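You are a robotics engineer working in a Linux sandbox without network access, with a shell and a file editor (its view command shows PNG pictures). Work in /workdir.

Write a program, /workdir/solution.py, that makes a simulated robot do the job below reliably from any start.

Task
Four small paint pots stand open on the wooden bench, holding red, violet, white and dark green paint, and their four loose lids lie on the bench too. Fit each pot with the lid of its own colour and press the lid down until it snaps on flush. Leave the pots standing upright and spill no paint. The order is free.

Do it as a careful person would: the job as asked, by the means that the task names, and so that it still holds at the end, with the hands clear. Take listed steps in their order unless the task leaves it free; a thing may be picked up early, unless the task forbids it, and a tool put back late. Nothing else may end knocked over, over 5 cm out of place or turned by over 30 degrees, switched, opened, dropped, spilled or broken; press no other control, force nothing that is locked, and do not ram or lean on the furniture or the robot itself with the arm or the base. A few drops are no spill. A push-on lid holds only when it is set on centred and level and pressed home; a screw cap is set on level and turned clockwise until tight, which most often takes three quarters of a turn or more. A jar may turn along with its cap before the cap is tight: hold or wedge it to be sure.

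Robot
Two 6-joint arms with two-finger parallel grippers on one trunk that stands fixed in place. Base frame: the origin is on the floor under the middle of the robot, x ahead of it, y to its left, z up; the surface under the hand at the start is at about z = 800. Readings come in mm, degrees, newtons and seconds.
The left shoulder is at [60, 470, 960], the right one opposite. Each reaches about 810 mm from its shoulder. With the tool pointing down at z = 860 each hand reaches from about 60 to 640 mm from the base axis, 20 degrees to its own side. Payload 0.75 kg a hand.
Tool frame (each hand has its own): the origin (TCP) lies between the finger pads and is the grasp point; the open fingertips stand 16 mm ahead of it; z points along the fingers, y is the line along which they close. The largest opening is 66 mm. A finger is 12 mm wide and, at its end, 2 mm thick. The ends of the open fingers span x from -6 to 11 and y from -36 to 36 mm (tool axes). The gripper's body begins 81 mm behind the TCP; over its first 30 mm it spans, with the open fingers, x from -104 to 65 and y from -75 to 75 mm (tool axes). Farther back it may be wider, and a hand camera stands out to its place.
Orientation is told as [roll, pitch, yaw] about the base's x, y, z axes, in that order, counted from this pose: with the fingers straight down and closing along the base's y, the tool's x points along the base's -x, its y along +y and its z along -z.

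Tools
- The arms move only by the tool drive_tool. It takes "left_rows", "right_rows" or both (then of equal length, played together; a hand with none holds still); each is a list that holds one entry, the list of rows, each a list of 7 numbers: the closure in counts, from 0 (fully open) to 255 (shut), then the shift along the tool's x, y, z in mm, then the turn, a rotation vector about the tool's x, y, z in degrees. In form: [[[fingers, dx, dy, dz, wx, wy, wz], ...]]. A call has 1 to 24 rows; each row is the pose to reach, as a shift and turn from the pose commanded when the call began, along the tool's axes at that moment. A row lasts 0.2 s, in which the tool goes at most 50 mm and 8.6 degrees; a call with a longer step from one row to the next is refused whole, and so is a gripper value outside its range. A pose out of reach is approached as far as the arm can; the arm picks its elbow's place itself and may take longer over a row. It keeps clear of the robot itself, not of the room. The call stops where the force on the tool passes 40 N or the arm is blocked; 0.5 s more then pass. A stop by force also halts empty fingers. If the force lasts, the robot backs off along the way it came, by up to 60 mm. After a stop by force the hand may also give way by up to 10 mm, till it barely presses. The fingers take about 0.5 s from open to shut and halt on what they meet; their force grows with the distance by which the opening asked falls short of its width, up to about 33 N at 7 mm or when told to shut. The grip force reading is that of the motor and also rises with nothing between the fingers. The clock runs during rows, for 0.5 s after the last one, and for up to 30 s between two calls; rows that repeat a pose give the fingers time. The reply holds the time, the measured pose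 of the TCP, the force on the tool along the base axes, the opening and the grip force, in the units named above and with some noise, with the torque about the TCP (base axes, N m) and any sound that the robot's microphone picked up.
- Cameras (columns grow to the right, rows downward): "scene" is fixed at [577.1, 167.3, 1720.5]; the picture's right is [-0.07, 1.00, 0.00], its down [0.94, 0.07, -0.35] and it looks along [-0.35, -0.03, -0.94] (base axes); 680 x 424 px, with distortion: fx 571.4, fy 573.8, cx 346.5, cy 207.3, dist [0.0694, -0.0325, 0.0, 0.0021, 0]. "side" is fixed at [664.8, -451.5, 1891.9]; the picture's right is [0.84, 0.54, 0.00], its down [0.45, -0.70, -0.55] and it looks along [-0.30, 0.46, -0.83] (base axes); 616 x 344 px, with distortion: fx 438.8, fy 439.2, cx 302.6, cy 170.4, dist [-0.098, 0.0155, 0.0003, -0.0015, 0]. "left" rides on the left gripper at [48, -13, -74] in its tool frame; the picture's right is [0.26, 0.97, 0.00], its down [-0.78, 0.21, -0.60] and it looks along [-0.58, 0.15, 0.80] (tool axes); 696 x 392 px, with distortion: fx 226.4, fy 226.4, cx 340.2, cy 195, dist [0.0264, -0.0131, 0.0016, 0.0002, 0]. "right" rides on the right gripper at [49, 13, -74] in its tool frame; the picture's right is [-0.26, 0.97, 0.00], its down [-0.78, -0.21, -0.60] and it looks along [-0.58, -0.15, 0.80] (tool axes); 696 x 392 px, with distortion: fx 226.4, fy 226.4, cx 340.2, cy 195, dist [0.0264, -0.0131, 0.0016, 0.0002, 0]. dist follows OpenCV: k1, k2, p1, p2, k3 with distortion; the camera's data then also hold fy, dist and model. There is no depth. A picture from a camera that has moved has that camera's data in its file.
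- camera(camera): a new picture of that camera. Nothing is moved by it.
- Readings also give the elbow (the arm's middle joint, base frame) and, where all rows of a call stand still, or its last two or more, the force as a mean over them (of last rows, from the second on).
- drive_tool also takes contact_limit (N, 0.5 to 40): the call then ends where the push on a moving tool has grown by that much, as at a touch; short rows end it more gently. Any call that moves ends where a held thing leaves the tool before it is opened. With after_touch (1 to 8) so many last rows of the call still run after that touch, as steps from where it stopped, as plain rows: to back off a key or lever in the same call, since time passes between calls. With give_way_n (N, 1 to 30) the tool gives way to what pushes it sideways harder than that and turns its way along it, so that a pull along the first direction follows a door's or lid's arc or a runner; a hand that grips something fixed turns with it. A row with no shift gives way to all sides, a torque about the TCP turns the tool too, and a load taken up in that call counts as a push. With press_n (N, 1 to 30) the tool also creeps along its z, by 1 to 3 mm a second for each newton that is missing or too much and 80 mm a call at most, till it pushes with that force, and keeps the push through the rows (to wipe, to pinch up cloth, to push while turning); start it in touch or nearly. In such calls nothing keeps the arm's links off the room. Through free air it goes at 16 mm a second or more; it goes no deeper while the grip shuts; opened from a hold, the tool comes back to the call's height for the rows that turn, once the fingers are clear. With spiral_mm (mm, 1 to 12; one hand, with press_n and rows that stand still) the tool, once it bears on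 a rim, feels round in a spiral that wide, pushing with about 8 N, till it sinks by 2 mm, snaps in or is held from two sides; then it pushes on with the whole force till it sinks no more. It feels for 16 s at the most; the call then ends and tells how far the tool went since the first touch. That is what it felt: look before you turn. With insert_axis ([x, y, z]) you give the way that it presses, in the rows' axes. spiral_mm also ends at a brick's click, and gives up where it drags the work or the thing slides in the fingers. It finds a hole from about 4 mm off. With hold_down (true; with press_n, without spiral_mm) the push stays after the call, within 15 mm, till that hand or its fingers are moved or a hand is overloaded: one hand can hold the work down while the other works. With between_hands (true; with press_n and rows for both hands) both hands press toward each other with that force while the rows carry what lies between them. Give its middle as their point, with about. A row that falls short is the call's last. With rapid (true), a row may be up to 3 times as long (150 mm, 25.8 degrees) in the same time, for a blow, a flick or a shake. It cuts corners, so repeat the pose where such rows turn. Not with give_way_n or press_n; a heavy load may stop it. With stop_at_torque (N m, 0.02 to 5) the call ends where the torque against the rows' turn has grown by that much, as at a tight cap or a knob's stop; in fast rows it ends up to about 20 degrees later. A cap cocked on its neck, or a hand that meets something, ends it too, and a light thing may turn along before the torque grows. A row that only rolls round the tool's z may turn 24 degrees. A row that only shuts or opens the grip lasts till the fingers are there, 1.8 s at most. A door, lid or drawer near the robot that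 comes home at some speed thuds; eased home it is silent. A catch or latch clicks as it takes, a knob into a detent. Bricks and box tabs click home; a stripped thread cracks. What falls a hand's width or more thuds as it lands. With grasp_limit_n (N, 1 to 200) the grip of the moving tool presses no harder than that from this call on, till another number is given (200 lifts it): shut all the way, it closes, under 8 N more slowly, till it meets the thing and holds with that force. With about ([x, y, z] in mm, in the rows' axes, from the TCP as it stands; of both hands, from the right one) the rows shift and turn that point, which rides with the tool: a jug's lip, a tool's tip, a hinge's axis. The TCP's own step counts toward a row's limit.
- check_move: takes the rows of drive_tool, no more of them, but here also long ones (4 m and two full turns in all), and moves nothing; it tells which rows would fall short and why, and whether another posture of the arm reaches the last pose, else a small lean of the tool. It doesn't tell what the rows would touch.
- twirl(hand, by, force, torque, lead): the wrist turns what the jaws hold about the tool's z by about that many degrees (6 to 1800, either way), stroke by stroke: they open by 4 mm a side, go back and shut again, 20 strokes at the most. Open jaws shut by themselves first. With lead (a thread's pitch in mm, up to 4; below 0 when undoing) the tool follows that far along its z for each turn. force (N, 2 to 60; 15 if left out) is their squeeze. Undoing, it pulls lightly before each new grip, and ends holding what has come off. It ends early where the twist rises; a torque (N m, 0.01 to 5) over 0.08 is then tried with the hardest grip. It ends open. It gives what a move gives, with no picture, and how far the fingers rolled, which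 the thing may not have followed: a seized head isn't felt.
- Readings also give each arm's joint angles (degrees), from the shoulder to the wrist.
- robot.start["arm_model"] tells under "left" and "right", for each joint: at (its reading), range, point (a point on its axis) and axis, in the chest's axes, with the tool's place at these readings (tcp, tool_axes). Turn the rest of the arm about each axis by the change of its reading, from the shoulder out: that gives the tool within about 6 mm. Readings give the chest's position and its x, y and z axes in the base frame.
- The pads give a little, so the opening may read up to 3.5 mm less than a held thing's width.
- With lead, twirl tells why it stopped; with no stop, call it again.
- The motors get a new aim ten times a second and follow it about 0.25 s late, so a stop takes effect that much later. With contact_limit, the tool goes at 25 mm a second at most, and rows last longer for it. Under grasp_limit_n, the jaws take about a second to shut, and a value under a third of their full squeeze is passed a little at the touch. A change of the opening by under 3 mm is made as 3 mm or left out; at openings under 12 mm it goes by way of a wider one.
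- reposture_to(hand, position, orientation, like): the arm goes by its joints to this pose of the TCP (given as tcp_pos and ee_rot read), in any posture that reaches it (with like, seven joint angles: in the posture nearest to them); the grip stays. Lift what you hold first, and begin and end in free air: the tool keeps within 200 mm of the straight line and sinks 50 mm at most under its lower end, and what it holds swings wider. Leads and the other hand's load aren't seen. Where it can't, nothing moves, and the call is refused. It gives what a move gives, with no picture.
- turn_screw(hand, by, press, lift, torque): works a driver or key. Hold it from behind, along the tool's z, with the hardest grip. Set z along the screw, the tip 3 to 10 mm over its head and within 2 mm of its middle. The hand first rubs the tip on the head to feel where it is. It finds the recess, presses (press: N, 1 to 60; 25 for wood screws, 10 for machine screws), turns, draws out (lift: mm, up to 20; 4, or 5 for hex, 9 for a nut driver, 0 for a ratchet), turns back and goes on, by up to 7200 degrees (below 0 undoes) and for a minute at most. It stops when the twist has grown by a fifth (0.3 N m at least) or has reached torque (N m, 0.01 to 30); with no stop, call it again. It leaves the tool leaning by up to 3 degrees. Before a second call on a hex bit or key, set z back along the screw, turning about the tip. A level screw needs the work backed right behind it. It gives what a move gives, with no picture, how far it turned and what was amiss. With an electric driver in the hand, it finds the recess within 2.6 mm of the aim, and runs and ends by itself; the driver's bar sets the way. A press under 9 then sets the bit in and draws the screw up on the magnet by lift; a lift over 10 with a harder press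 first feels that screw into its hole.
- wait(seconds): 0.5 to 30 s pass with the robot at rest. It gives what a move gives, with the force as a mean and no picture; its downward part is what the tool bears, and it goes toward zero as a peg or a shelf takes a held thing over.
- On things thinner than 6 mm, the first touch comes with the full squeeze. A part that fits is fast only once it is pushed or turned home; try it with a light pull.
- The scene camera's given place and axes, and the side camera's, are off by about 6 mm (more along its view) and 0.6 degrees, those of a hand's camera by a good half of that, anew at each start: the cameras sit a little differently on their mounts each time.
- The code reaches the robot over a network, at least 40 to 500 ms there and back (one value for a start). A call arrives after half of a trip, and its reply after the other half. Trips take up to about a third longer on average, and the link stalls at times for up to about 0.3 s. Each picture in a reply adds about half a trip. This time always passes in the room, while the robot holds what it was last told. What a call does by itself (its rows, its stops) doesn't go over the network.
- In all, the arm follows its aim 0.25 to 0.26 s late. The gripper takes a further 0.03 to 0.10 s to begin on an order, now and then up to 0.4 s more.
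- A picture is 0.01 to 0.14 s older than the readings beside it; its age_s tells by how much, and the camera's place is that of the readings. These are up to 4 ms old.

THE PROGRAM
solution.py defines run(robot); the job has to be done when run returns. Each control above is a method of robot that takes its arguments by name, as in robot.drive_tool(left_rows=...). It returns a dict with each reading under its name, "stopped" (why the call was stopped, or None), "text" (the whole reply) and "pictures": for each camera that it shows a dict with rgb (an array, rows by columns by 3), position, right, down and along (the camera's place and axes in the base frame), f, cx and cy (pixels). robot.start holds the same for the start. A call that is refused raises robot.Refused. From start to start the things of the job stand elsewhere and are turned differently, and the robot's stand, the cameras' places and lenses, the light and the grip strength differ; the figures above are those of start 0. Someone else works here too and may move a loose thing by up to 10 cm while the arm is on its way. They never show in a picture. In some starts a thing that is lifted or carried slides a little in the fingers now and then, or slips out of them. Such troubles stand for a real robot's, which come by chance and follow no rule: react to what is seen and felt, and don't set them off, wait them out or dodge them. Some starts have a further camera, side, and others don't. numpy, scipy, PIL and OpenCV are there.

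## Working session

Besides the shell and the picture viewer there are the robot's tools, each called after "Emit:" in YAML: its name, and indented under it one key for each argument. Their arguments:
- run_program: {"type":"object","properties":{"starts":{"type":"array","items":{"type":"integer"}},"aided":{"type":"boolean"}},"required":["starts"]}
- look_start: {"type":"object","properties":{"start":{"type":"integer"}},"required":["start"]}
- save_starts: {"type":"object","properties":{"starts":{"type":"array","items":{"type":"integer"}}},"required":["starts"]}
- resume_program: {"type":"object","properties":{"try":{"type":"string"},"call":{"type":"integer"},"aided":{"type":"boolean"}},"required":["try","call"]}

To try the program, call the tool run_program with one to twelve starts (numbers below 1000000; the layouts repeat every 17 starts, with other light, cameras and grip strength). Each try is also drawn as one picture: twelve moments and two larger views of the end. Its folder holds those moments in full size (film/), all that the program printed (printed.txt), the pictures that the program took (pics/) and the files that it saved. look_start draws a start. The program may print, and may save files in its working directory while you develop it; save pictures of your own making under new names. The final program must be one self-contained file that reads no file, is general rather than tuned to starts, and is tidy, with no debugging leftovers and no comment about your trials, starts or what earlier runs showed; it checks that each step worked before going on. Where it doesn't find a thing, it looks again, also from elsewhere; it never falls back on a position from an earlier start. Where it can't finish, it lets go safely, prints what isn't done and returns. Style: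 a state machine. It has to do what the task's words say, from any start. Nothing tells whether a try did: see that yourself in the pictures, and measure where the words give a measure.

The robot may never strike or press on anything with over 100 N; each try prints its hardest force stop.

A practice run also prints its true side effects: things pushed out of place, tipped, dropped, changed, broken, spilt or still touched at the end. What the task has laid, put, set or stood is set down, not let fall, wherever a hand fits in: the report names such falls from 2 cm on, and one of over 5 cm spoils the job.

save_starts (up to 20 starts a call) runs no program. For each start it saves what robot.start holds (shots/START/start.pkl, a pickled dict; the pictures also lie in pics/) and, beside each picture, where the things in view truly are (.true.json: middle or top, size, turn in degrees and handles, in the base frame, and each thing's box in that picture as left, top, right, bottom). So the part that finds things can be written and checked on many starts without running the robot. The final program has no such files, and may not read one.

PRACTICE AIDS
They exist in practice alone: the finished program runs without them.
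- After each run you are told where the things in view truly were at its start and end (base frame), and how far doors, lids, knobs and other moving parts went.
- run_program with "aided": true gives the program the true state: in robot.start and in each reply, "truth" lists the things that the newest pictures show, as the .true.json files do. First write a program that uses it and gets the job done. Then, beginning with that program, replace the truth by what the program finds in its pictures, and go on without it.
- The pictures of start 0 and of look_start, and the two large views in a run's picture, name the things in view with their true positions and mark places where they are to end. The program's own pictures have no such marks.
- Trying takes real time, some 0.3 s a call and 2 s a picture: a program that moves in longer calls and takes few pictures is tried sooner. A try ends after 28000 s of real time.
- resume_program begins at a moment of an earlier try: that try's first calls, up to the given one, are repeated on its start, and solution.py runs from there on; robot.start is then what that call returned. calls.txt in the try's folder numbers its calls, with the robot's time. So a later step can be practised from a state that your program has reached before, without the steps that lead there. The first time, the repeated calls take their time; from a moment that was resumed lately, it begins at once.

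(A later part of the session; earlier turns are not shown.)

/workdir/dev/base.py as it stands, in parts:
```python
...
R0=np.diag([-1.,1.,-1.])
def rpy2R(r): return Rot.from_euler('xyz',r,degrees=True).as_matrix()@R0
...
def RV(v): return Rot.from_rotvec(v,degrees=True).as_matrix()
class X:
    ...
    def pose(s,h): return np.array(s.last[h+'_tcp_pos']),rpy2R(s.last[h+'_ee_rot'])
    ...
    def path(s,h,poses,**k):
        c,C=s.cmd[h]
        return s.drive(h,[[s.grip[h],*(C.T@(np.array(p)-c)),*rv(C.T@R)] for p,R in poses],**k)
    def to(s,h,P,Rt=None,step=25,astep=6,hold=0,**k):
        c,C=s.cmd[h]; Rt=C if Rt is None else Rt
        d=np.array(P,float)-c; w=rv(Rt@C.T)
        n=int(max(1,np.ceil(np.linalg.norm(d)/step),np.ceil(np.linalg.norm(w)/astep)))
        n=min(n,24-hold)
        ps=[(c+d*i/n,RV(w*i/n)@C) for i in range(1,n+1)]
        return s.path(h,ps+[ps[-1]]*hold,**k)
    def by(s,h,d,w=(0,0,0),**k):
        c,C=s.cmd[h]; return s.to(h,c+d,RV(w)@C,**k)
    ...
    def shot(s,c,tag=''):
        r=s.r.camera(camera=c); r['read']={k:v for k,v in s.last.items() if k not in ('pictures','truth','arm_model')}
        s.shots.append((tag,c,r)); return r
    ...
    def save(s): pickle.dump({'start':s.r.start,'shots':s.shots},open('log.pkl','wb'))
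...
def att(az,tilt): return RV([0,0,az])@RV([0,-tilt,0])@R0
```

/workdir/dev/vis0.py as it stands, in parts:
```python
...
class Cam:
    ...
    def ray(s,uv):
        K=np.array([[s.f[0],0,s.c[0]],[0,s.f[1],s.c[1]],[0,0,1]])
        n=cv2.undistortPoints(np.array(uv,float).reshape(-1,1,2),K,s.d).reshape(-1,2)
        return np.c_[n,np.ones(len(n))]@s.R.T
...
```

View /workdir/start0/pics/000_scene.png

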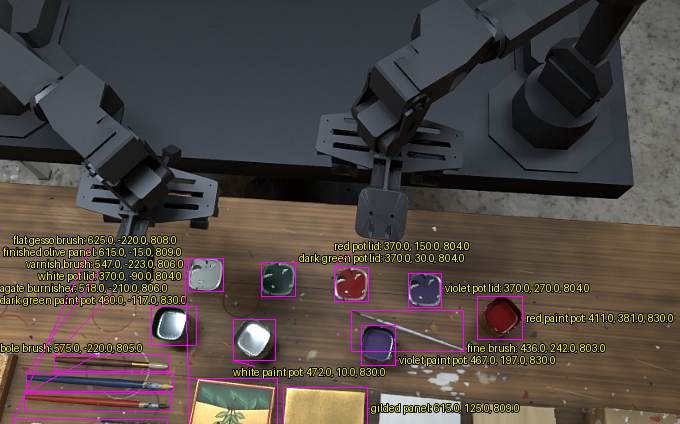

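```bash
cd /workdir; ls runs/003_start0 runs/003_start0/pics runs/005_start0 runs/005_start0/pics; cat dev/e3.py; cat runs/005_start0/printed.txt | cut -c1-260 | head -80; cat dev/mont.py
```

```text
runs/003_start0:
calls.txt
film
film.png
log.pkl
pics
printed.txt
solution.py

runs/003_start0/pics:
000_left.json
000_left.png
000_right.json
000_right.png
000_scene.json
000_scene.png
000_side.json
000_side.png
005_left.json
005_left.png
011_left.json
011_left.png
017_left.json
017_left.png
023_left.json
023_left.png
029_left.json
029_left.png
035_left.json
035_left.png
040_left.json
040_left.png
046_left.json
046_left.png
050_left.json
050_left.png
056_left.json
056_left.png
057_scene.json
057_scene.png
058_side.json
058_side.png

runs/005_start0:
calls.txt
film
film.png
log.pkl
pics
printed.txt
solution.py

runs/005_start0/pics:
000_left.json
000_left.png
000_right.json
000_right.png
000_scene.json
000_scene.png
000_side.json
000_side.png
002_left.json
002_left.png
005_left.json
005_left.png
017_left.json
017_left.png
020_left.json
020_left.png
023_left.json
023_left.png
025_left.json
025_left.png
027_left.json
027_left.png
030_left.json
030_left.png
032_left.json
032_left.png
def run(robot):
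    x=X(robot); h='left'; L='violet pot lid'; P='violet paint pot'
    try:
        R=rpy2R([0.5,-0.5,3])
        x.to(h,[370,270,900],R,hold=2); x.show(h,'move'); x.shot(h)
        x.to(h,[370,270,840],R,hold=2); x.show(h,'move'); x.shot(h)
        for i in range(14):
            x.by(h,[0,0,-3 if i>2 else -5],hold=2); x.show(h,'down')
            if x.last[h+'_contact_force'][2]>12: break
        x.shot(h,'touch')
        x.by(h,[0,0,5],hold=2); x.show(h,'up')
        x.grip[h]=255; x.by(h,[0,0,0],hold=3); x.show(h,'close'); x.tr(L,r=x.shot(h,'closed'))
        x.by(h,[0,0,40],hold=2); x.show(h,'lift'); x.tr(L,r=x.shot(h,'lift'))
        x.by(h,[0,0,60],hold=2); x.show(h,'lift'); x.tr(L,r=x.shot(h,'lift'))
        x.to(h,[467,197,915],rpy2R([0.5,-0.5,-6]),hold=2); x.show(h,'over'); x.tr(L,P); x.tr(L,P,r=x.shot(h,'over'))
        x.by(h,[0,0,-15],hold=2); x.show(h,'down'); x.tr(L,P,r=x.shot(h,'over'))
        x.by(h,[0,0,-10],hold=2); x.show(h,'down'); x.tr(L,P,r=x.shot(h,'over'))
    finally: x.save()
move t 3.1 [369.5 268.5 906. ] [-0.1, -0.7, 3.0] err [-0.5 -1.5  6. ] [-0.6 -0.2 -0. ] F [-1.2, 0.1, 4.3] M [0.24, 0.25, 0.0] w 65.9 0.1  
move t 5.0 [372.  267.  846.4] [-0.2, -0.8, 3.0] err [ 2.  -3.   6.4] [-0.7 -0.3 -0. ] F [1.5, -0.6, 6.1] M [0.31, 0.34, 0.0] w 65.9 0.1  
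down t 6.6 [371.4 267.5 841.2] [-0.2, -0.7, 3.0] err [ 1.4 -2.5  6.2] [-0.7 -0.2 -0. ] F [0.3, -0.5, 6.7] M [0.22, 0.36, -0.02] w 65.9 0.1  
down t 7.9 [371.3 267.6 835.2] [-0.1, -0.7, 3.0] err [ 1.3 -2.4  5.2] [-0.6 -0.2 -0. ] F [1.3, -1.1, 6.9] M [0.27, 0.33, 0.0] w 65.9 0.1  
down t 9.3 [372.1 267.2 830.6] [-0.2, -0.7, 3.0] err [ 2.1 -2.8  5.6] [-0.7 -0.2 -0. ] F [1.5, -0.8, 7.2] M [0.25, 0.34, -0.04] w 65.9 0.0  
down t 10.6 [371.7 267.4 828.3] [-0.2, -0.7, 3.0] err [ 1.7 -2.6  6.3] [-0.7 -0.2 -0. ] F [-0.1, -1.9, 7.0] M [0.26, 0.32, -0.02] w 65.9 0.0  
down t 11.9 [371.5 267.6 824.1] [-0.1, -0.6, 3.0] err [ 1.5 -2.4  5.1] [-0.6 -0.1 -0. ] F [-1.5, 1.0, 5.9] M [0.22, 0.27, -0.03] w 65.9 0.0  
down t 13.2 [372.  267.2 821.8] [-0.2, -0.7, 3.0] err [ 2.  -2.8  5.8] [-0.7 -0.2 -0. ] F [1.9, -0.3, 5.7] M [0.23, 0.38, -0.05] w 65.9 0.1  
down t 14.5 [371.7 267.3 818.7] [-0.1, -0.6, 3.0] err [ 1.7 -2.7  5.7] [-0.6 -0.1 -0. ] F [0.5, -0.7, 5.6] M [0.25, 0.37, -0.01] w 65.9 0.1  
down t 15.9 [372.1 267.1 816.5] [-0.2, -0.7, 3.0] err [ 2.1 -2.9  6.5] [-0.7 -0.2 -0. ] F [0.9, -0.2, 6.8] M [0.31, 0.43, 0.03] w 65.9 0.0  
down t 17.2 [372.2 267.2 816.4] [-0.2, -0.8, 3.0] err [ 2.2 -2.8  9.4] [-0.7 -0.3 -0. ] F [-0.8, 0.3, 17.0] M [0.8, 0.67, 0.11] w 65.9 0.0  
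up t 18.8 [372.2 267.3 816.4] [-0.2, -0.8, 3.0] err [ 2.2 -2.7  4.4] [-0.7 -0.3 -0. ] F [4.9, -3.8, 6.8] M [0.31, -0.02, -0.01] w 65.9 0.0  
close t 20.5 [372.2 271.4 816.1] [0.4, -0.7, 3.2] err [2.2 1.4 4.1] [-0.1 -0.2  0.2] F [1.8, 2.3, 5.7] M [-0.03, 0.09, 0.0] w 52.6 32.8  
       violet pot lid ([370.0, 272.0, 804.0], -90.0, 0, [800.0, 807.0])
lift t 22.5 [366.1 272.5 842.4] [1.5, 0.8, 3.1] err [-3.9  2.5 -9.6] [0.9 1.4 0.1] F [1.3, 0.5, -11.8] M [-0.14, -0.41, -0.11] w 52.6 33.1  
       violet pot lid ([364.0, 273.0, 830.0], -90.0, 1, [826.0, 835.0])
lift t 24.5 [367.  271.  901.8] [1.2, 0.8, 3.1] err [ -3.    1.  -10.2] [0.6 1.3 0.1] F [1.2, -1.3, -10.8] M [-0.16, -0.42, -0.05] w 52.6 33.0  
       violet pot lid ([364.0, 271.0, 889.0], -90.0, 1, [885.0, 894.0])
over t 26.8 [467.5 198.  917.6] [0.1, -0.5, -5.9] err [0.5 1.  2.6] [-0.4  0.   0.1] F [-15.8, 10.7, -2.4] M [-0.18, -0.41, 0.03] w 52.6 33.0  
       violet pot lid ([466.0, 198.0, 905.0], -100.0, 1, [901.0, 909.0])
       violet paint pot ([467.0, 197.0, 830.0], 81.0, 0, [800.0, 860.0])
       violet pot lid ([466.0, 198.0, 905.0], -100.0, 1, [901.0, 909.0])
       violet paint pot ([467.0, 197.0, 830.0], 81.0, 0, [800.0, 860.0])
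down t 28.5 [468.5 197.1 906.3] [0.0, -0.7, -5.9] err [1.5 0.1 6.3] [-0.5 -0.1  0.1] F [2.8, -0.5, 6.1] M [0.35, 0.29, 0.01] w 52.6 32.8  
       violet pot lid ([467.0, 198.0, 894.0], -100.0, 1, [890.0, 898.0])
       violet paint pot ([467.0, 197.0, 830.0], 81.0, 0, [800.0, 860.0])
down t 30.1 [468.6 196.9 896.9] [0.0, -0.8, -5.9] err [ 1.6 -0.1  6.9] [-0.5 -0.2  0.1] F [2.5, 0.5, 5.0] M [0.35, 0.32, 0.0] w 52.6 32.9  
       violet pot lid ([467.0, 197.0, 885.0], -100.0, 1, [880.0, 889.0])
       violet paint pot ([467.0, 197.0, 830.0], 81.0, 0, [800.0, 860.0])
import sys,glob
from PIL import Image, ImageDraw
def mont(files,out,cols=2,scale=1):
    ims=[Image.open(f).convert('RGB') for f in files]
    w=int(max(i.width for i in ims)*scale);h=int(max(i.height for i in ims)*scale)
    M=Image.new('RGB',(w*cols,h*((len(ims)+cols-1)//cols)))
    for i,(f,im) in enumerate(zip(files,ims)):
        im=im.resize((int(im.width*scale),int(im.height*scale)),Image.BICUBIC); ImageDraw.Draw(im).text((4,4),f.split('/')[-1],fill=(255,255,0))
        M.paste(im,(w*(i%cols),h*(i//cols)))
    M.save(out)
if __name__=='__main__':
    mont(sys.argv[4:],sys.argv[1],int(sys.argv[2]),float(sys.argv[3]))
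```

```bash
cd /workdir; python3 dev/mont.py /tmp/m1.png 2 1 runs/005_start0/pics/00[25]_left.png runs/005_start0/pics/017_left.png runs/005_start0/pics/02[0357]_left.png runs/005_start0/pics/032_left.png
```

```text
(no output)
```

View /tmp/m1.png

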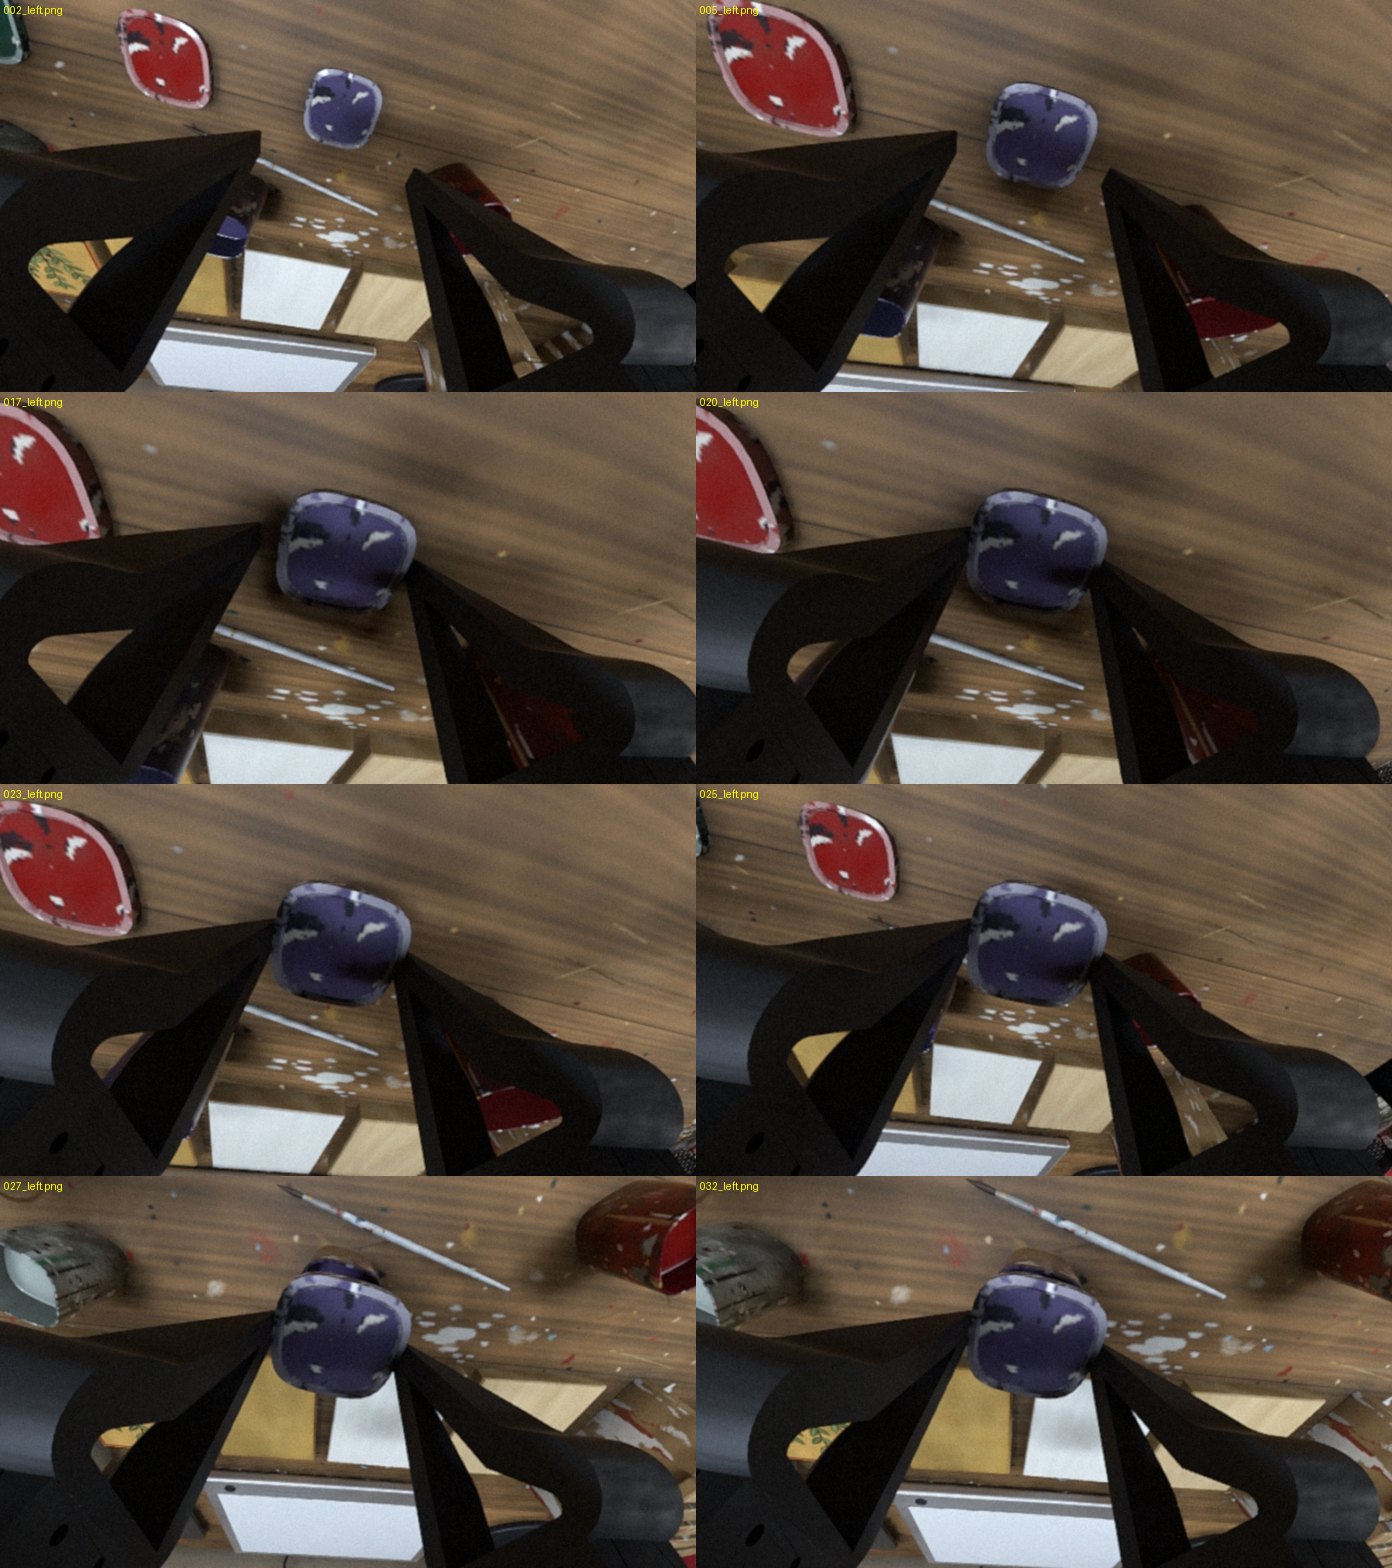

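```bash
cd /workdir; cat > dev/e8.py <<'EOF'
def run(robot):
    x=X(robot); rng=np.random.default_rng(1)
    try:
        for h,s in (('left',1),('right',-1)):
            p,R=x.pose(h); x.to(h,[p[0],p[1],max(p[2],1080)]); x.to(h,[300,s*400,1090],R0,hold=1)
        for h,s in (('left',1),('right',-1)):
            y0=220 if s>0 else -130
            L=[(380,y0,1050,0,0,0),(440,y0,1050,0,0,0),(440,y0-60*s,1000,0,0,0),(400,y0-60*s,1000,0,0,30),(400,y0,980,0,0,-30),
               (420,y0+40*s,980,0,-20,0),(420,y0+40*s,980,15,0,0),(420,y0,980,-15,0,10),(380,y0,960,0,10,0),(400,y0,940,0,0,0),(440,y0,940,0,0,0),(400,y0,940,0,0,0),
               (400,y0+40,940,0,0,0),(400,y0,940,0,0,0),(400,y0,980,0,0,0),(400,y0,935,0,0,0),(480,y0-100*s,960,0,-20,-30*s),(480,y0+80*s,960,0,-10,50*s)]
            for l in L:
                x.to(h,l[:3],rpy2R(l[3:]),hold=2); x.shot(h)
            x.to(h,[300,s*400,1090],R0,hold=1)
    finally: x.save()
EOF
cat dev/base.py dev/e8.py > solution.py
```

```text
(no output)
```

Emit:
run_program:
  starts: [0,2,4,5]
  aided: true

```text
start 0: the program ran to its end; ended at 101 s after 78 calls; force stops 0; side effects: none; picture: runs/011_start0/film.png
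truly, at the start (base frame, mm): red paint pot middle [411.0, 381.0, 830.0], turned -138.0 degrees; violet paint pot middle [467.0, 197.0, 830.0], turned 81.0 degrees; white paint pot middle [472.0, 10.0, 830.0], turned 154.0 degrees; dark green paint pot middle [460.0, -117.0, 830.0], turned -94.0 degrees; white pot lid middle [370.0, -90.0, 804.0], turned -90.0 degrees; dark green pot lid middle [370.0, 30.0, 804.0], turned -90.0 degrees; red pot lid middle [370.0, 150.0, 804.0], turned -90.0 degrees; violet pot lid middle [370.0, 270.0, 804.0], turned -90.0 degrees; agate burnisher middle [518.0, -210.0, 806.0], turned 90.0 degrees; fine brush middle [436.0, 242.0, 803.0], turned -105.0 degrees; varnish brush middle [547.0, -223.0, 806.0], turned 90.0 degrees; bole brush middle [575.0, -220.0, 805.0], turned 90.0 degrees; finished olive panel middle [615.0, -15.0, 809.0], turned -92.0 degrees; flat gesso brush middle [625.0, -220.0, 808.0], turned 90.0 degrees; gilded panel middle [615.0, 125.0, 809.0], turned -89.0 degrees; gesso lid middle [725.0, -140.0, 858.0], turned -90.0 degrees
truly, at the end (base frame, mm): red paint pot middle [411.0, 381.0, 830.0], turned -138.0 degrees; violet paint pot middle [467.0, 197.0, 830.0], turned 81.0 degrees; white paint pot middle [472.0, 10.0, 830.0], turned 154.0 degrees; dark green paint pot middle [460.0, -117.0, 830.0], turned -94.0 degrees; violet pot lid middle [370.0, 270.0, 804.0], turned -90.0 degrees; fine brush middle [436.0, 242.0, 803.0], turned -105.0 degrees; water mister trigger middle [575.0, -604.0, 980.0], turned to -0.0 degrees (shut 0.0, open 20.0); sanding block middle [570.0, -390.0, 815.0], turned 0.0 degrees; red pot lid middle [370.0, 150.0, 804.0], turned -90.0 degrees; sponge middle [570.0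, -470.0, 816.0]; agate burnisher middle [518.0, -210.0, 806.0], turned 90.0 degrees; varnish brush middle [547.0, -223.0, 806.0], turned 90.0 degrees; water mister middle [575.0, -635.0, 912.0], turned -90.0 degrees; teaspoon middle [565.0, -535.0, 807.0], turned 0.0 degrees; bare lime panel middle [615.0, 405.0, 809.0], turned -88.0 degrees; white pot lid middle [370.0, -90.0, 804.0], turned -90.0 degrees
truly, parts that move: light box power button slides from 0 (shut) to 2 (open) mm: -0 at the start, -0 to -0 on the way, -0 at the end; water mister trigger turns from 0 (shut) to 20 (open) degrees: -0 at the start, -0 to -0 on the way, -0 at the end

start 2: the program ran to its end; ended at 103 s after 78 calls; force stops 0; side effects: none; picture: runs/011_start2/film.png
truly, at the start (base frame, mm): red paint pot middle [466.0, 331.0, 830.0], turned 89.0 degrees; violet paint pot middle [453.0, 77.0, 830.0], turned -90.0 degrees; white paint pot middle [451.0, -81.0, 830.0], turned 18.0 degrees; dark green paint pot middle [423.0, -256.0, 830.0], turned -3.0 degrees; violet pot lid middle [370.0, 220.0, 804.0], turned -90.0 degrees; white pot lid middle [370.0, -140.0, 804.0], turned -90.0 degrees; red pot lid middle [370.0, 100.0, 804.0], turned -90.0 degrees; dark green pot lid middle [370.0, -20.0, 804.0], turned -90.0 degrees; fine brush middle [490.0, 34.0, 803.0], turned 85.0 degrees; agate burnisher middle [518.0, -260.0, 806.0], turned 90.0 degrees; gessoed panel middle [615.0, 215.0, 809.0], turned -91.0 degrees; varnish brush middle [547.0, -273.0, 806.0], turned 90.0 degrees; gilded panel middle [615.0, 75.0, 809.0], turned -89.0 degrees; bole brush middle [575.0, -270.0, 805.0], turned 90.0 degrees; bare lime panel middle [615.0, 355.0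, 809.0], turned -88.0 degrees; finished olive panel middle [615.0, -65.0, 809.0], turned -92.0 degrees
truly, at the end (base frame, mm): red paint pot middle [466.0, 331.0, 830.0], turned 89.0 degrees; violet paint pot middle [453.0, 77.0, 830.0], turned -90.0 degrees; white paint pot middle [451.0, -81.0, 830.0], turned 18.0 degrees; dark green paint pot middle [423.0, -256.0, 830.0], turned -3.0 degrees; violet pot lid middle [370.0, 220.0, 804.0], turned -90.0 degrees; agate burnisher middle [518.0, -260.0, 806.0], turned 90.0 degrees; sanding block middle [570.0, -440.0, 815.0], turned 0.0 degrees; water mister trigger middle [575.0, -654.0, 980.0], turned to -0.0 degrees (shut 0.0, open 20.0); white pot lid middle [370.0, -140.0, 804.0], turned -90.0 degrees; varnish brush middle [547.0, -273.0, 806.0], turned 90.0 degrees; sponge middle [570.0, -520.0, 816.0]; bole brush middle [575.0, -270.0, 805.0], turned 90.0 degrees; red pot lid middle [370.0, 100.0, 804.0], turned -90.0 degrees; bare lime panel middle [615.0, 355.0, 809.0], turned -88.0 degrees; drying rack middle [630.0, 570.0, 850.0], turned -90.0 degrees; teaspoon middle [565.0, -585.0, 807.0], turned 0.0 degrees
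truly, parts that move: water mister trigger turns from 0 (shut) to 20 (open) degrees: -0 at the start, -0 to -0 on the way, -0 at the end; light box power button slides from 0 (shut) to 2 (open) mm: -0 at the start, -0 to -0 on the way, -0 at the end

start 4: the program ran to its end; ended at 89 s after 78 calls; force stops 0; side effects: none; picture: runs/011_start4/film.png
truly, at the start (base frame, mm): red paint pot middle [376.0, 308.0, 830.0], turned 64.0 degrees; violet paint pot middle [481.0, 185.0, 830.0], turned 45.0 degrees; white paint pot middle [443.0, 59.0, 830.0], turned 122.0 degrees; dark green paint pot middle [425.0, -259.0, 830.0], turned 4.0 degrees; violet pot lid middle [370.0, 220.0, 804.0], turned -90.0 degrees; fine brush middle [470.0, 240.0, 803.0], turned -147.0 degrees; red pot lid middle [370.0, 100.0, 804.0], turned -90.0 degrees; dark green pot lid middle [370.0, -20.0, 804.0], turned -90.0 degrees; white pot lid middle [370.0, -140.0, 804.0], turned -90.0 degrees; gessoed panel middle [615.0, 215.0, 809.0], turned -91.0 degrees; bare lime panel middle [615.0, 355.0, 809.0], turned -88.0 degrees; gilded panel middle [615.0, 75.0, 809.0], turned -89.0 degrees; gilding drawer middle [469.0, 107.0, 670.0], slid to 0.0 (shut 0.0, open 340.0); agate burnisher middle [518.0, -260.0, 806.0], turned 90.0 degrees; brush drawer middle [469.0, 462.0, 670.0], slid to 0.0 (shut 0.0, open 340.0); finished olive panel middle [615.0, -65.0, 809.0], turned -92.0 degrees
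truly, at the end (base frame, mm): red paint pot middle [376.0, 308.0, 830.0], turned 64.0 degrees; violet paint pot middle [481.0, 185.0, 830.0], turned 45.0 degrees; white paint pot middle [443.0, 59.0, 830.0], turned 122.0 degrees; dark green paint pot middle [425.0, -259.0, 830.0], turned 4.0 degrees; violet pot lid middle [370.0, 220.0, 804.0], turned -90.0 degrees; fine brush middle [470.0, 240.0, 803.0], turned -147.0 degrees; agate burnisher middle [518.0, -260.0, 806.0], turned 90.0 degrees; sanding block middle [570.0, -440.0, 815.0], turned 0.0 degrees; water mister trigger middle [575.0, -654.0, 980.0], turned to -0.0 degrees (shut 0.0, open 20.0); white pot lid middle [370.0, -140.0, 804.0], turned -90.0 degrees; varnish brush middle [547.0, -273.0, 806.0], turned 90.0 degrees; sponge middle [570.0, -520.0, 816.0]; bole brush middle [575.0, -270.0, 805.0], turned 90.0 degrees; red pot lid middle [370.0, 100.0, 804.0], turned -90.0 degrees; bare lime panel middle [615.0, 355.0, 809.0], turned -88.0 degrees; drying rack middle [630.0, 570.0, 850.0], turned -90.0 degrees
truly, parts that move: gilding drawer slides from 0 (shut) to 340 (open) mm: 0 at the start, 0 to 0 on the way, 0 at the end; brush drawer slides from 0 (shut) to 340 (open) mm: 0 at the start, 0 to 0 on the way, 0 at the end; water mister trigger turns from 0 (shut) to 20 (open) degrees: -0 at the start, -0 to -0 on the way, -0 at the end; light box power button slides from 0 (shut) to 2 (open) mm: -0 at the start, -0 to -0 on the way, -0 at the end

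start 5: the program ran to its end; ended at 102 s after 78 calls; force stops 0; side effects: none; picture: runs/011_start5/film.png
truly, at the start (base frame, mm): red paint pot middle [369.0, 249.0, 830.0], turned -28.0 degrees; violet paint pot middle [454.0, 80.0, 830.0], turned 135.0 degrees; white paint pot middle [461.0, -91.0, 830.0], turned 76.0 degrees; dark green paint pot middle [442.0, -185.0, 830.0], turned 171.0 degrees; violet pot lid middle [370.0, 170.0, 804.0], turned -90.0 degrees; fine brush middle [390.0, 89.0, 803.0], turned -45.0 degrees; red pot lid middle [370.0, 50.0, 804.0], turned -90.0 degrees; dark green pot lid middle [370.0, -70.0, 804.0], turned -90.0 degrees; white pot lid middle [370.0, -190.0, 804.0], turned -90.0 degrees; gessoed panel middle [615.0, 165.0, 809.0], turned -91.0 degrees; gilded panel middle [615.0, 25.0, 809.0], turned -89.0 degrees; gilding drawer middle [469.0, 57.0, 670.0], slid to 0.0 (shut 0.0, open 340.0); bare lime panel middle [615.0, 305.0, 809.0], turned -88.0 degrees; agate burnisher middle [518.0, -310.0, 806.0], turned 90.0 degrees; finished olive panel middle [615.0, -115.0, 809.0], turned -92.0 degrees; varnish brush middle [547.0, -323.0, 806.0], turned 90.0 degrees
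truly, at the end (base frame, mm): red paint pot middle [369.0, 249.0, 830.0], turned -28.0 degrees; violet paint pot middle [454.0, 80.0, 830.0], turned 135.0 degrees; white paint pot middle [461.0, -91.0, 830.0], turned 76.0 degrees; dark green paint pot middle [442.0, -185.0, 830.0], turned 171.0 degrees; white pot lid middle [370.0, -190.0, 804.0], turned -90.0 degrees; agate burnisher middle [518.0, -310.0, 806.0], turned 90.0 degrees; violet pot lid middle [370.0, 170.0, 804.0], turned -90.0 degrees; varnish brush middle [547.0, -323.0, 806.0], turned 90.0 degrees; sanding block middle [570.0, -490.0, 815.0], turned 0.0 degrees; bole brush middle [575.0, -320.0, 805.0], turned 90.0 degrees; drying rack middle [630.0, 520.0, 850.0], turned -90.0 degrees; sponge middle [570.0, -570.0, 816.0]; water mister trigger middle [575.0, -704.0, 980.0], turned to -0.0 degrees (shut 0.0, open 20.0); fine brush middle [390.0, 89.0, 803.0], turned -45.0 degrees; bare lime panel middle [615.0, 305.0, 809.0], turned -88.0 degrees; flat gesso brush middle [625.0, -320.0, 808.0], turned 90.0 degrees
truly, parts that move: gilding drawer slides from 0 (shut) to 340 (open) mm: 0 at the start, 0 to 0 on the way, 0 at the end; brush drawer slides from 0 (shut) to 340 (open) mm: 0 at the start, 0 to 0 on the way, 0 at the end; water mister trigger turns from 0 (shut) to 20 (open) degrees: -0 at the start, -0 to -0 on the way, -0 at the end; light box power button slides from 0 (shut) to 2 (open) mm: -0 at the start, -0 to -0 on the way, -0 at the end
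```

```bash
cd /workdir; python3 dev/mont.py /tmp/m1.png 3 0.66 $(ls runs/011_start2/pics/*_left.png | tail -18)
```

```text
(no output)
```

View /tmp/m1.png

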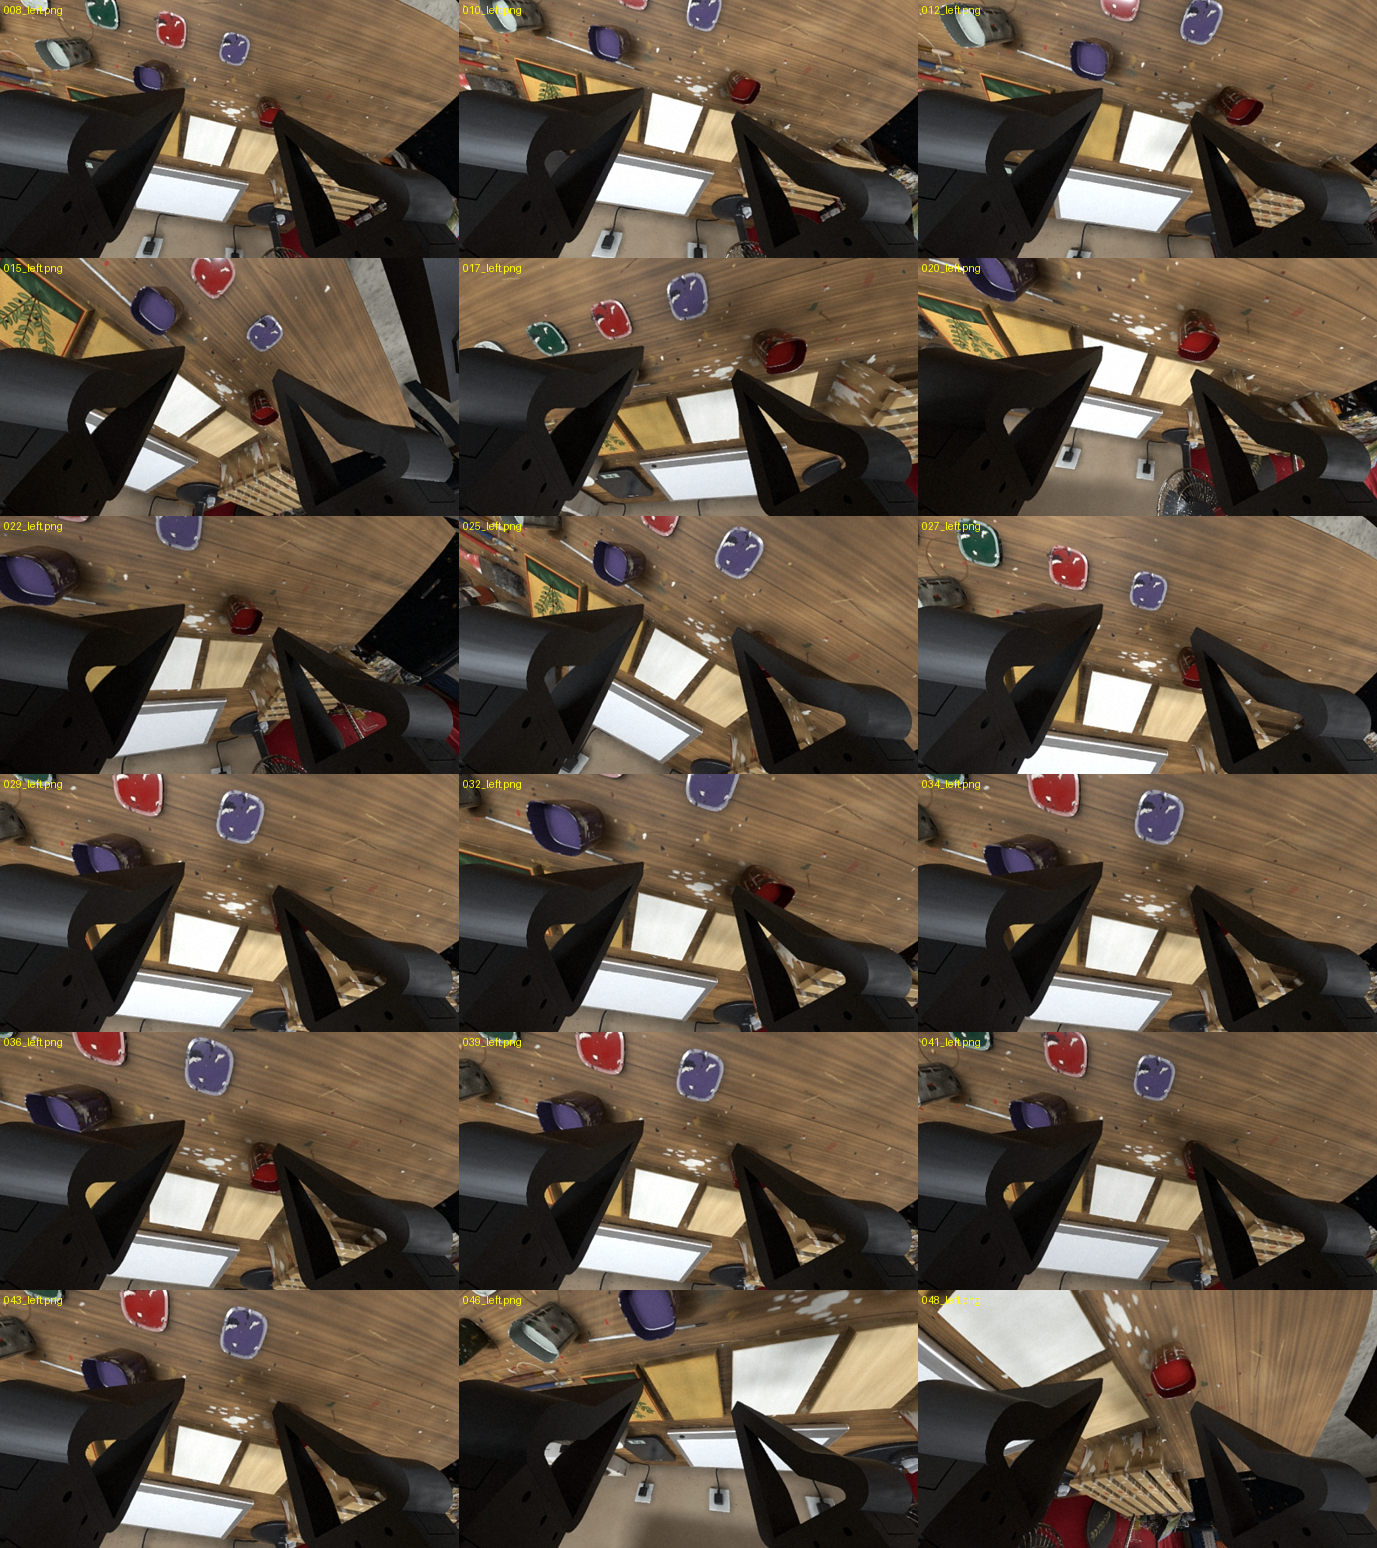

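```bash
cd /workdir; cat > dev/cal1.py <<'EOF'
import sys; sys.path.insert(0,'/workdir/dev')
from vis0 import *; from kin import Kin
from base import rpy2R,rv,RV
np.set_printoptions(precision=2,suppress=True,linewidth=200)
def load(run,h):
    L=pickle.load(open(f'/workdir/runs/{run}/log.pkl','rb'))
    S=[r for t,c,r in L['shots'] if c==h]
    return L['start'],S
def fmask(S,h):
    g=np.array([r['pictures'][h]['rgb'].astype(np.float32).mean(2) for r in S])
    sd=g.std(0); mx=np.percentile(g,85,axis=0)
    m=(mx<np.median(g[:,:80])*0.6)
    m=ndi.binary_opening(m,iterations=2); lab,n=ndi.label(m)
    keep=np.unique(lab[-3:]); m=np.isin(lab,keep[keep>0])
    out=np.zeros(m.shape,np.uint8)
    for side in (slice(0,345),slice(345,None)):
        mm=np.zeros_like(out); mm[:,side]=m[:,side]
        pts=cv2.findNonZero(mm); cv2.fillConvexPoly(out,cv2.convexHull(pts),1)
    return ndi.binary_dilation(out,iterations=8)
def matches(S,h):
    m=fmask(S,h); sift=cv2.SIFT_create(contrastThreshold=0.012,edgeThreshold=8,enable_precise_upscale=True)
    F=[]
    for r in S:
        p=r['pictures'][h]; g=cv2.cvtColor(p['rgb'],cv2.COLOR_RGB2GRAY)
        k,d=sift.detectAndCompute(g,(~m).astype(np.uint8))
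        ok=[i for i,q in enumerate(k) if q.size<12]
        uv=np.array([k[i].pt for i in ok]); d=d[ok]; d=np.sqrt(d/d.sum(1,keepdims=True))
        c=Cam(p); n=c.ray(uv)@c.R; n/=np.linalg.norm(n,axis=1)[:,None]
        F.append((n,d,c))
    M=[]
    for i in range(len(S)):
        for j in range(i):
            D=F[i][1]@F[j][1].T; a=D.argmax(1); b=D.argmax(0); s=np.sort(D,1)
            d1=np.sqrt(np.maximum(2-2*s[:,-1],0)); d2=np.sqrt(2-2*s[:,-2])
            ok=(b[a]==np.arange(len(a)))&(d1<0.75*d2)
            for k in np.where(ok)[0]: M.append([i,j,*F[i][0][k],*F[j][0][a[k]]])
    return np.array(M),[f[2] for f in F]
def epi(M,R,t):
    i=M[:,0].astype(int); j=M[:,1].astype(int)
    a=np.einsum('nij,nj->ni',R[i],M[:,2:5]); b=np.einsum('nij,nj->ni',R[j],M[:,5:8]); d=t[j]-t[i]
    ca=np.cross(d,a); cb=np.cross(d,b)
    return (ca*b).sum(1)/np.sqrt((ca**2).sum(1)+(cb**2).sum(1)+1e-3)*226
if __name__=='__main__':
  for run in sys.argv[1:]:
    for h in ('left','right'):
        st,S=load(run,h); M,C=matches(S,h); K=Kin(st,h)
        Q=np.array([r['read'][h+'_joint angles'] for r in S])[:,K.i]
        pickle.dump((M,[(c.R,c.t) for c in C],Q,[r['read'] for r in S]),open(f'/tmp/M_{run}_{h}.pkl','wb'))
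        e=epi(M,np.array([c.R for c in C]),np.array([c.t for c in C])); print(run,h,len(M),np.percentile(abs(e),[25,50,75,90]))
EOF
time python3 dev/cal1.py 011_start0 011_start2 011_start4 011_start5
cat > dev/cal2.py <<'EOF'
import sys; sys.path.insert(0,'/workdir/dev')
from cal1 import *
for run in sys.argv[1:]:
  for h in ('left','right'):
    st,S=load(run,h); K=Kin(st,h); M,C,Q,RD=pickle.load(open(f'/tmp/M_{run}_{h}.pkl','rb'))
    R0=np.array([c[0] for c in C]); t0=np.array([c[1] for c in C]); n=len(C)
    FK=[K.fk(q) for q in Q]
    Rm=[f[1].T@c[0] for f,c in zip(FK,C)]; tm=[f[1].T@(c[1]-f[0]) for f,c in zip(FK,C)]
    def model(x):
        R=[];t=[]
        for k,q in enumerate(Q):
            P,Rr,J=FK[k]
            dq=x[:6].copy(); dq[1]+=x[12]*J[2,1]/7; dq[2]+=x[13]*J[2,2]/7; dq[4]+=x[14]*J[2,4]/7
            p,r,_=K.fk(q+dq); R.append(r@RV(x[6:9])@Rm[k]); t.append(p+r@(tm[k]+x[9:12]))
        return np.array(R),np.array(t)
    sig=np.r_[[2]*6,[.4]*3,[3]*3,[1]*3]
    x=np.zeros(15); ok=np.ones(len(M),bool)
    for sc in (3,1,.4):
        def f(x):
            e=epi(M[ok],*model(x))/sc
            return np.r_[np.sign(e)*np.sqrt(np.log1p(e*e)),x/sig]
        x=least_squares(f,x,x_scale=sig,max_nfev=15).x
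        e=epi(M,*model(x)); ok=abs(e)<8*sc
    print(run,h,'model',np.percentile(abs(e),[25,50,75,90]),x)
    R1,t1=model(x)
    def free(y):
        y=y.reshape(-1,6); return Rot.from_rotvec(y[:,:3],degrees=True).as_matrix()@R1,t1+y[:,3:]
    s2=np.tile([.5]*3+[2]*3,n)
    def f(y):
        e=epi(M[ok],*free(y))/.4
        return np.r_[np.sign(e)*np.sqrt(np.log1p(e*e)),y/s2]
    y=least_squares(f,np.zeros(6*n),x_scale=s2,max_nfev=8).x
    e=epi(M,*free(y)); print('   free',np.percentile(abs(e),[25,50,75,90]),'rms',y.reshape(-1,6).std(0))
    if h=='left': print(y.reshape(-1,6))
EOF
time python3 dev/cal2.py 011_start0 011_start2
```

```text
011_start0 left 19408 [0.43 1.08 2.25 5.53]
011_start0 right 33914 [0.3  0.77 1.43 2.23]
011_start2 left 19560 [0.39 0.95 1.9  3.87]
011_start2 right 24094 [0.4  1.15 2.13 4.19]
011_start4 left 20339 [0.31 0.75 1.54 3.29]
011_start4 right 22708 [0.16 0.37 0.72 1.37]
011_start5 left 18087 [0.26 0.61 1.2  2.3 ]
011_start5 right 31780 [0.38 0.93 1.81 3.24]
011_start0 left model [0.08 0.19 0.48 2.91] [-0.01  0.06  0.32  1.36 -0.26 -3.34 -0.3  -0.08  0.66 -0.04  1.82  1.66 -0.1   0.05  0.28]
   free [0.06 0.17 0.46 2.87] rms [0.04 0.06 0.02 0.3  0.17 0.27]
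[[ 0.03 -0.06  0.   -0.27 -0.22 -0.17]
 [ 0.01 -0.12 -0.01 -0.83 -0.01  0.07]
 [ 0.   -0.1  -0.03 -0.48 -0.13  0.  ]
 [ 0.03  0.07  0.02  0.46 -0.32 -0.08]
 [ 0.01  0.05  0.01  0.22 -0.15  0.08]
 [ 0.05  0.03  0.   -0.17  0.09  0.19]
 [ 0.02 -0.06 -0.01 -0.26  0.18  0.  ]
 [ 0.    0.02 -0.02  0.14  0.12 -0.24]
 [-0.03  0.1   0.02  0.17  0.1   0.09]
 [ 0.01  0.    0.01 -0.04 -0.14 -0.24]
 [-0.01 -0.   -0.01 -0.04 -0.12 -0.1 ]
 [-0.01  0.07  0.02  0.15 -0.05 -0.15]
 [-0.03  0.05  0.01  0.2   0.18 -0.08]
 [-0.01  0.02  0.02  0.11  0.01 -0.14]
 [ 0.    0.04 -0.01  0.2  -0.08 -0.02]
 [-0.03  0.08  0.01  0.14  0.01 -0.29]
 [ 0.02  0.05 -0.06  0.06  0.39  0.09]
 [-0.13 -0.   -0.    0.23  0.12  0.98]]
011_start0 right model [0.07 0.17 0.32 0.65] [ 0.03  1.57 -0.29 -0.02  2.08 -0.58 -0.03 -0.24 -0.36 -4.1  -2.22  3.1   0.34  0.   -0.02]
   free [0.04 0.11 0.24 0.57] rms [0.04 0.06 0.02 0.41 0.34 0.23]
011_start2 left model [0.08 0.19 0.48 2.34] [-0.01  0.37 -0.24  1.81 -1.21 -1.12 -0.06  0.25 -0.21  1.88 -4.69 -4.93 -0.01 -0.2   0.59]
   free [0.06 0.16 0.46 2.3 ] rms [0.05 0.07 0.02 0.29 0.21 0.15]
[[ 0.04 -0.04  0.04 -0.29 -0.2   0.12]
 [ 0.01 -0.09 -0.01 -0.58 -0.05  0.06]
 [-0.   -0.04 -0.   -0.14  0.03 -0.04]
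 [-0.03 -0.09 -0.02 -0.3   0.18 -0.32]
 [-0.08 -0.04  0.01 -0.07  0.43  0.11]
 [ 0.08 -0.03  0.01 -0.34 -0.38  0.06]
 [-0.02  0.01 -0.01  0.01  0.2  -0.  ]
 [-0.02  0.03  0.01  0.27  0.09  0.15]
 [-0.04  0.08  0.02  0.3   0.05 -0.08]
 [-0.04 -0.08 -0.   -0.41  0.23 -0.13]
 [ 0.01  0.02 -0.01  0.06 -0.2  -0.13]
 [-0.02 -0.05 -0.   -0.07  0.16 -0.25]
 [-0.01  0.06  0.    0.27  0.02  0.17]
 [-0.02  0.15  0.    0.41 -0.13  0.13]
 [ 0.01  0.01 -0.01 -0.05  0.    0.06]
 [ 0.04  0.14  0.01  0.45 -0.2   0.11]
 [-0.06  0.08 -0.03  0.17  0.13  0.18]
 [ 0.13 -0.04  0.05  0.3  -0.38 -0.21]]
011_start2 right model [0.07 0.17 0.37 0.91] [ 0.01  0.24  0.18 -0.36  0.15 -3.65  0.18  0.02 -0.31 -5.59 -3.17  4.68  0.04  0.15 -0.07]
   free [0.06 0.15 0.35 0.9 ] rms [0.04 0.04 0.03 0.22 0.23 0.24]
real	0m53.742s
user	1m32.725s
sys	0m3.219s

real	0m44.527s
user	1m3.810s
sys	0m1.027s
```

```bash
cd /workdir; cat > dev/e9.py <<'EOF'
def run(robot):
    x=X(robot); rng=np.random.default_rng(1)
    T={}
    try:
        for h,s in (('left',1),('right',-1)):
            p,R=x.pose(h); x.to(h,[p[0],p[1],max(p[2],1080)]); x.to(h,[300,s*400,1090],R0,hold=1)
        for c in ('scene','side'):
            try:
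                for t in robot.camera(camera=c)['truth']: T[t['name']]=t
            except Exception as e: print(e)
        for h,s,cols in (('left',1,('red','violet')),('right',-1,('white','dark green'))):
            y0=220 if s>0 else -130
            L=[(380,y0,1050,0,0,0),(450,y0-60*s,1020,0,0,0),(420,y0-60*s,1000,0,0,-45*s),(400,y0,980,0,0,30*s),
               (420,y0+40*s,980,0,-20,0),(420,y0+40*s,980,15,0,0),(420,y0,980,-15,0,10),(380,y0,960,0,10,0)]
            for l in L:
                x.to(h,l[:3],rpy2R(l[3:]),hold=2); r=x.shot(h,'cal')
                for t in r['truth']: T[t['name']]=t
            for c in cols:
                t=T[c+' paint pot']; P=np.array(t['centre']); d=P[:2]-[60,470*s]; r=np.linalg.norm(d); a=np.degrees(np.arctan2(d[1],d[0]))
                az=a*0.7+(t['yaw']-a*0.7+45)%90-45; lean=float(np.clip((r-500)/3.5,0,32)); R=att(az,lean); u=RV([0,0,az])
                x.to(h,[P[0]-20,P[1]+20*s,980],R,hold=1)
                for o in ((30,0,945),(10,50,935),(10,-50,935),(-70,0,925),(0,0,925)):
                    x.to(h,np.r_[P[:2],0]+u@np.array(o),R,hold=2); x.shot(h,c+' pot')
                x.by(h,[-10,10*s,60])
                P=np.array(T[c+' pot lid']['centre']); R=att(0,max(lean,float(np.clip((np.linalg.norm(P[:2]-[60,470*s])-520)/3,0,32))))
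                x.to(h,[P[0],P[1],980],R,hold=1)
                for o in ((0,0,930),(0,0,880)):
                    x.to(h,np.r_[P[:2],0]+o,R,hold=2); x.shot(h,c+' lid')
                x.by(h,[-10,10*s,100])
            x.to(h,[300,s*400,1090],R0,hold=1)
    finally: x.save(); pickle.dump(T,open('T.pkl','wb'))
EOF
cat dev/base.py dev/e9.py > solution.py; python3 - <<'EOF'
import pickle
s=pickle.load(open('/workdir/shots/0/start.pkl','rb')); print(s['arm_model']['left']); print(s.keys())
EOF
```

```text
{'at': [49.56, 3.3, 0.0, 78.8, 0.05, 98.45, 49.47], 'range': [[-175.0, 175.0], [-104.0, 70.0], [0.0, 0.0], [2.0, 178.0], [-175.0, 175.0], [-105.0, 126.0], [-175.0, 175.0]], 'point': [[60.0, 470.0, -48.1], [60.0, 470.0, 0.0], [60.0, 470.0, 0.0], [109.7, 411.6, 296.1], [238.2, 260.8, 323.6], [302.5, 185.5, 337.3], [301.8, 186.2, 232.6]], 'axis': [[0.0, 0.0, -1.0], [0.7611, 0.6486, 0.0], [0.0, 0.0, 0.0], [0.7611, 0.6486, 0.0], [-0.6424, 0.7539, -0.1375], [0.7612, 0.6485, -0.0008], [0.0068, -0.0067, 1.0]], 'slides': [False, False, False, False, False, False, False], 'tcp': [301.2, 186.8, 137.6], 'tool_axes': [[-1.0, 0.001, 0.006], [0.001, 1.0, 0.0067], [-0.006, 0.0067, -1.0]]}
dict_keys(['stopped', 'text', 't', 'left_tcp_pos', 'left_ee_rot', 'left_contact_force', 'left_moment', 'left_gripper_width', 'left_gripper_force', 'left_joint angles', 'left_elbow', 'right_tcp_pos', 'right_ee_rot', 'right_contact_force', 'right_moment', 'right_gripper_width', 'right_gripper_force', 'right_joint angles', 'right_elbow', 'chest position', 'chest axes', 'pictures', 'arm_model'])
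```

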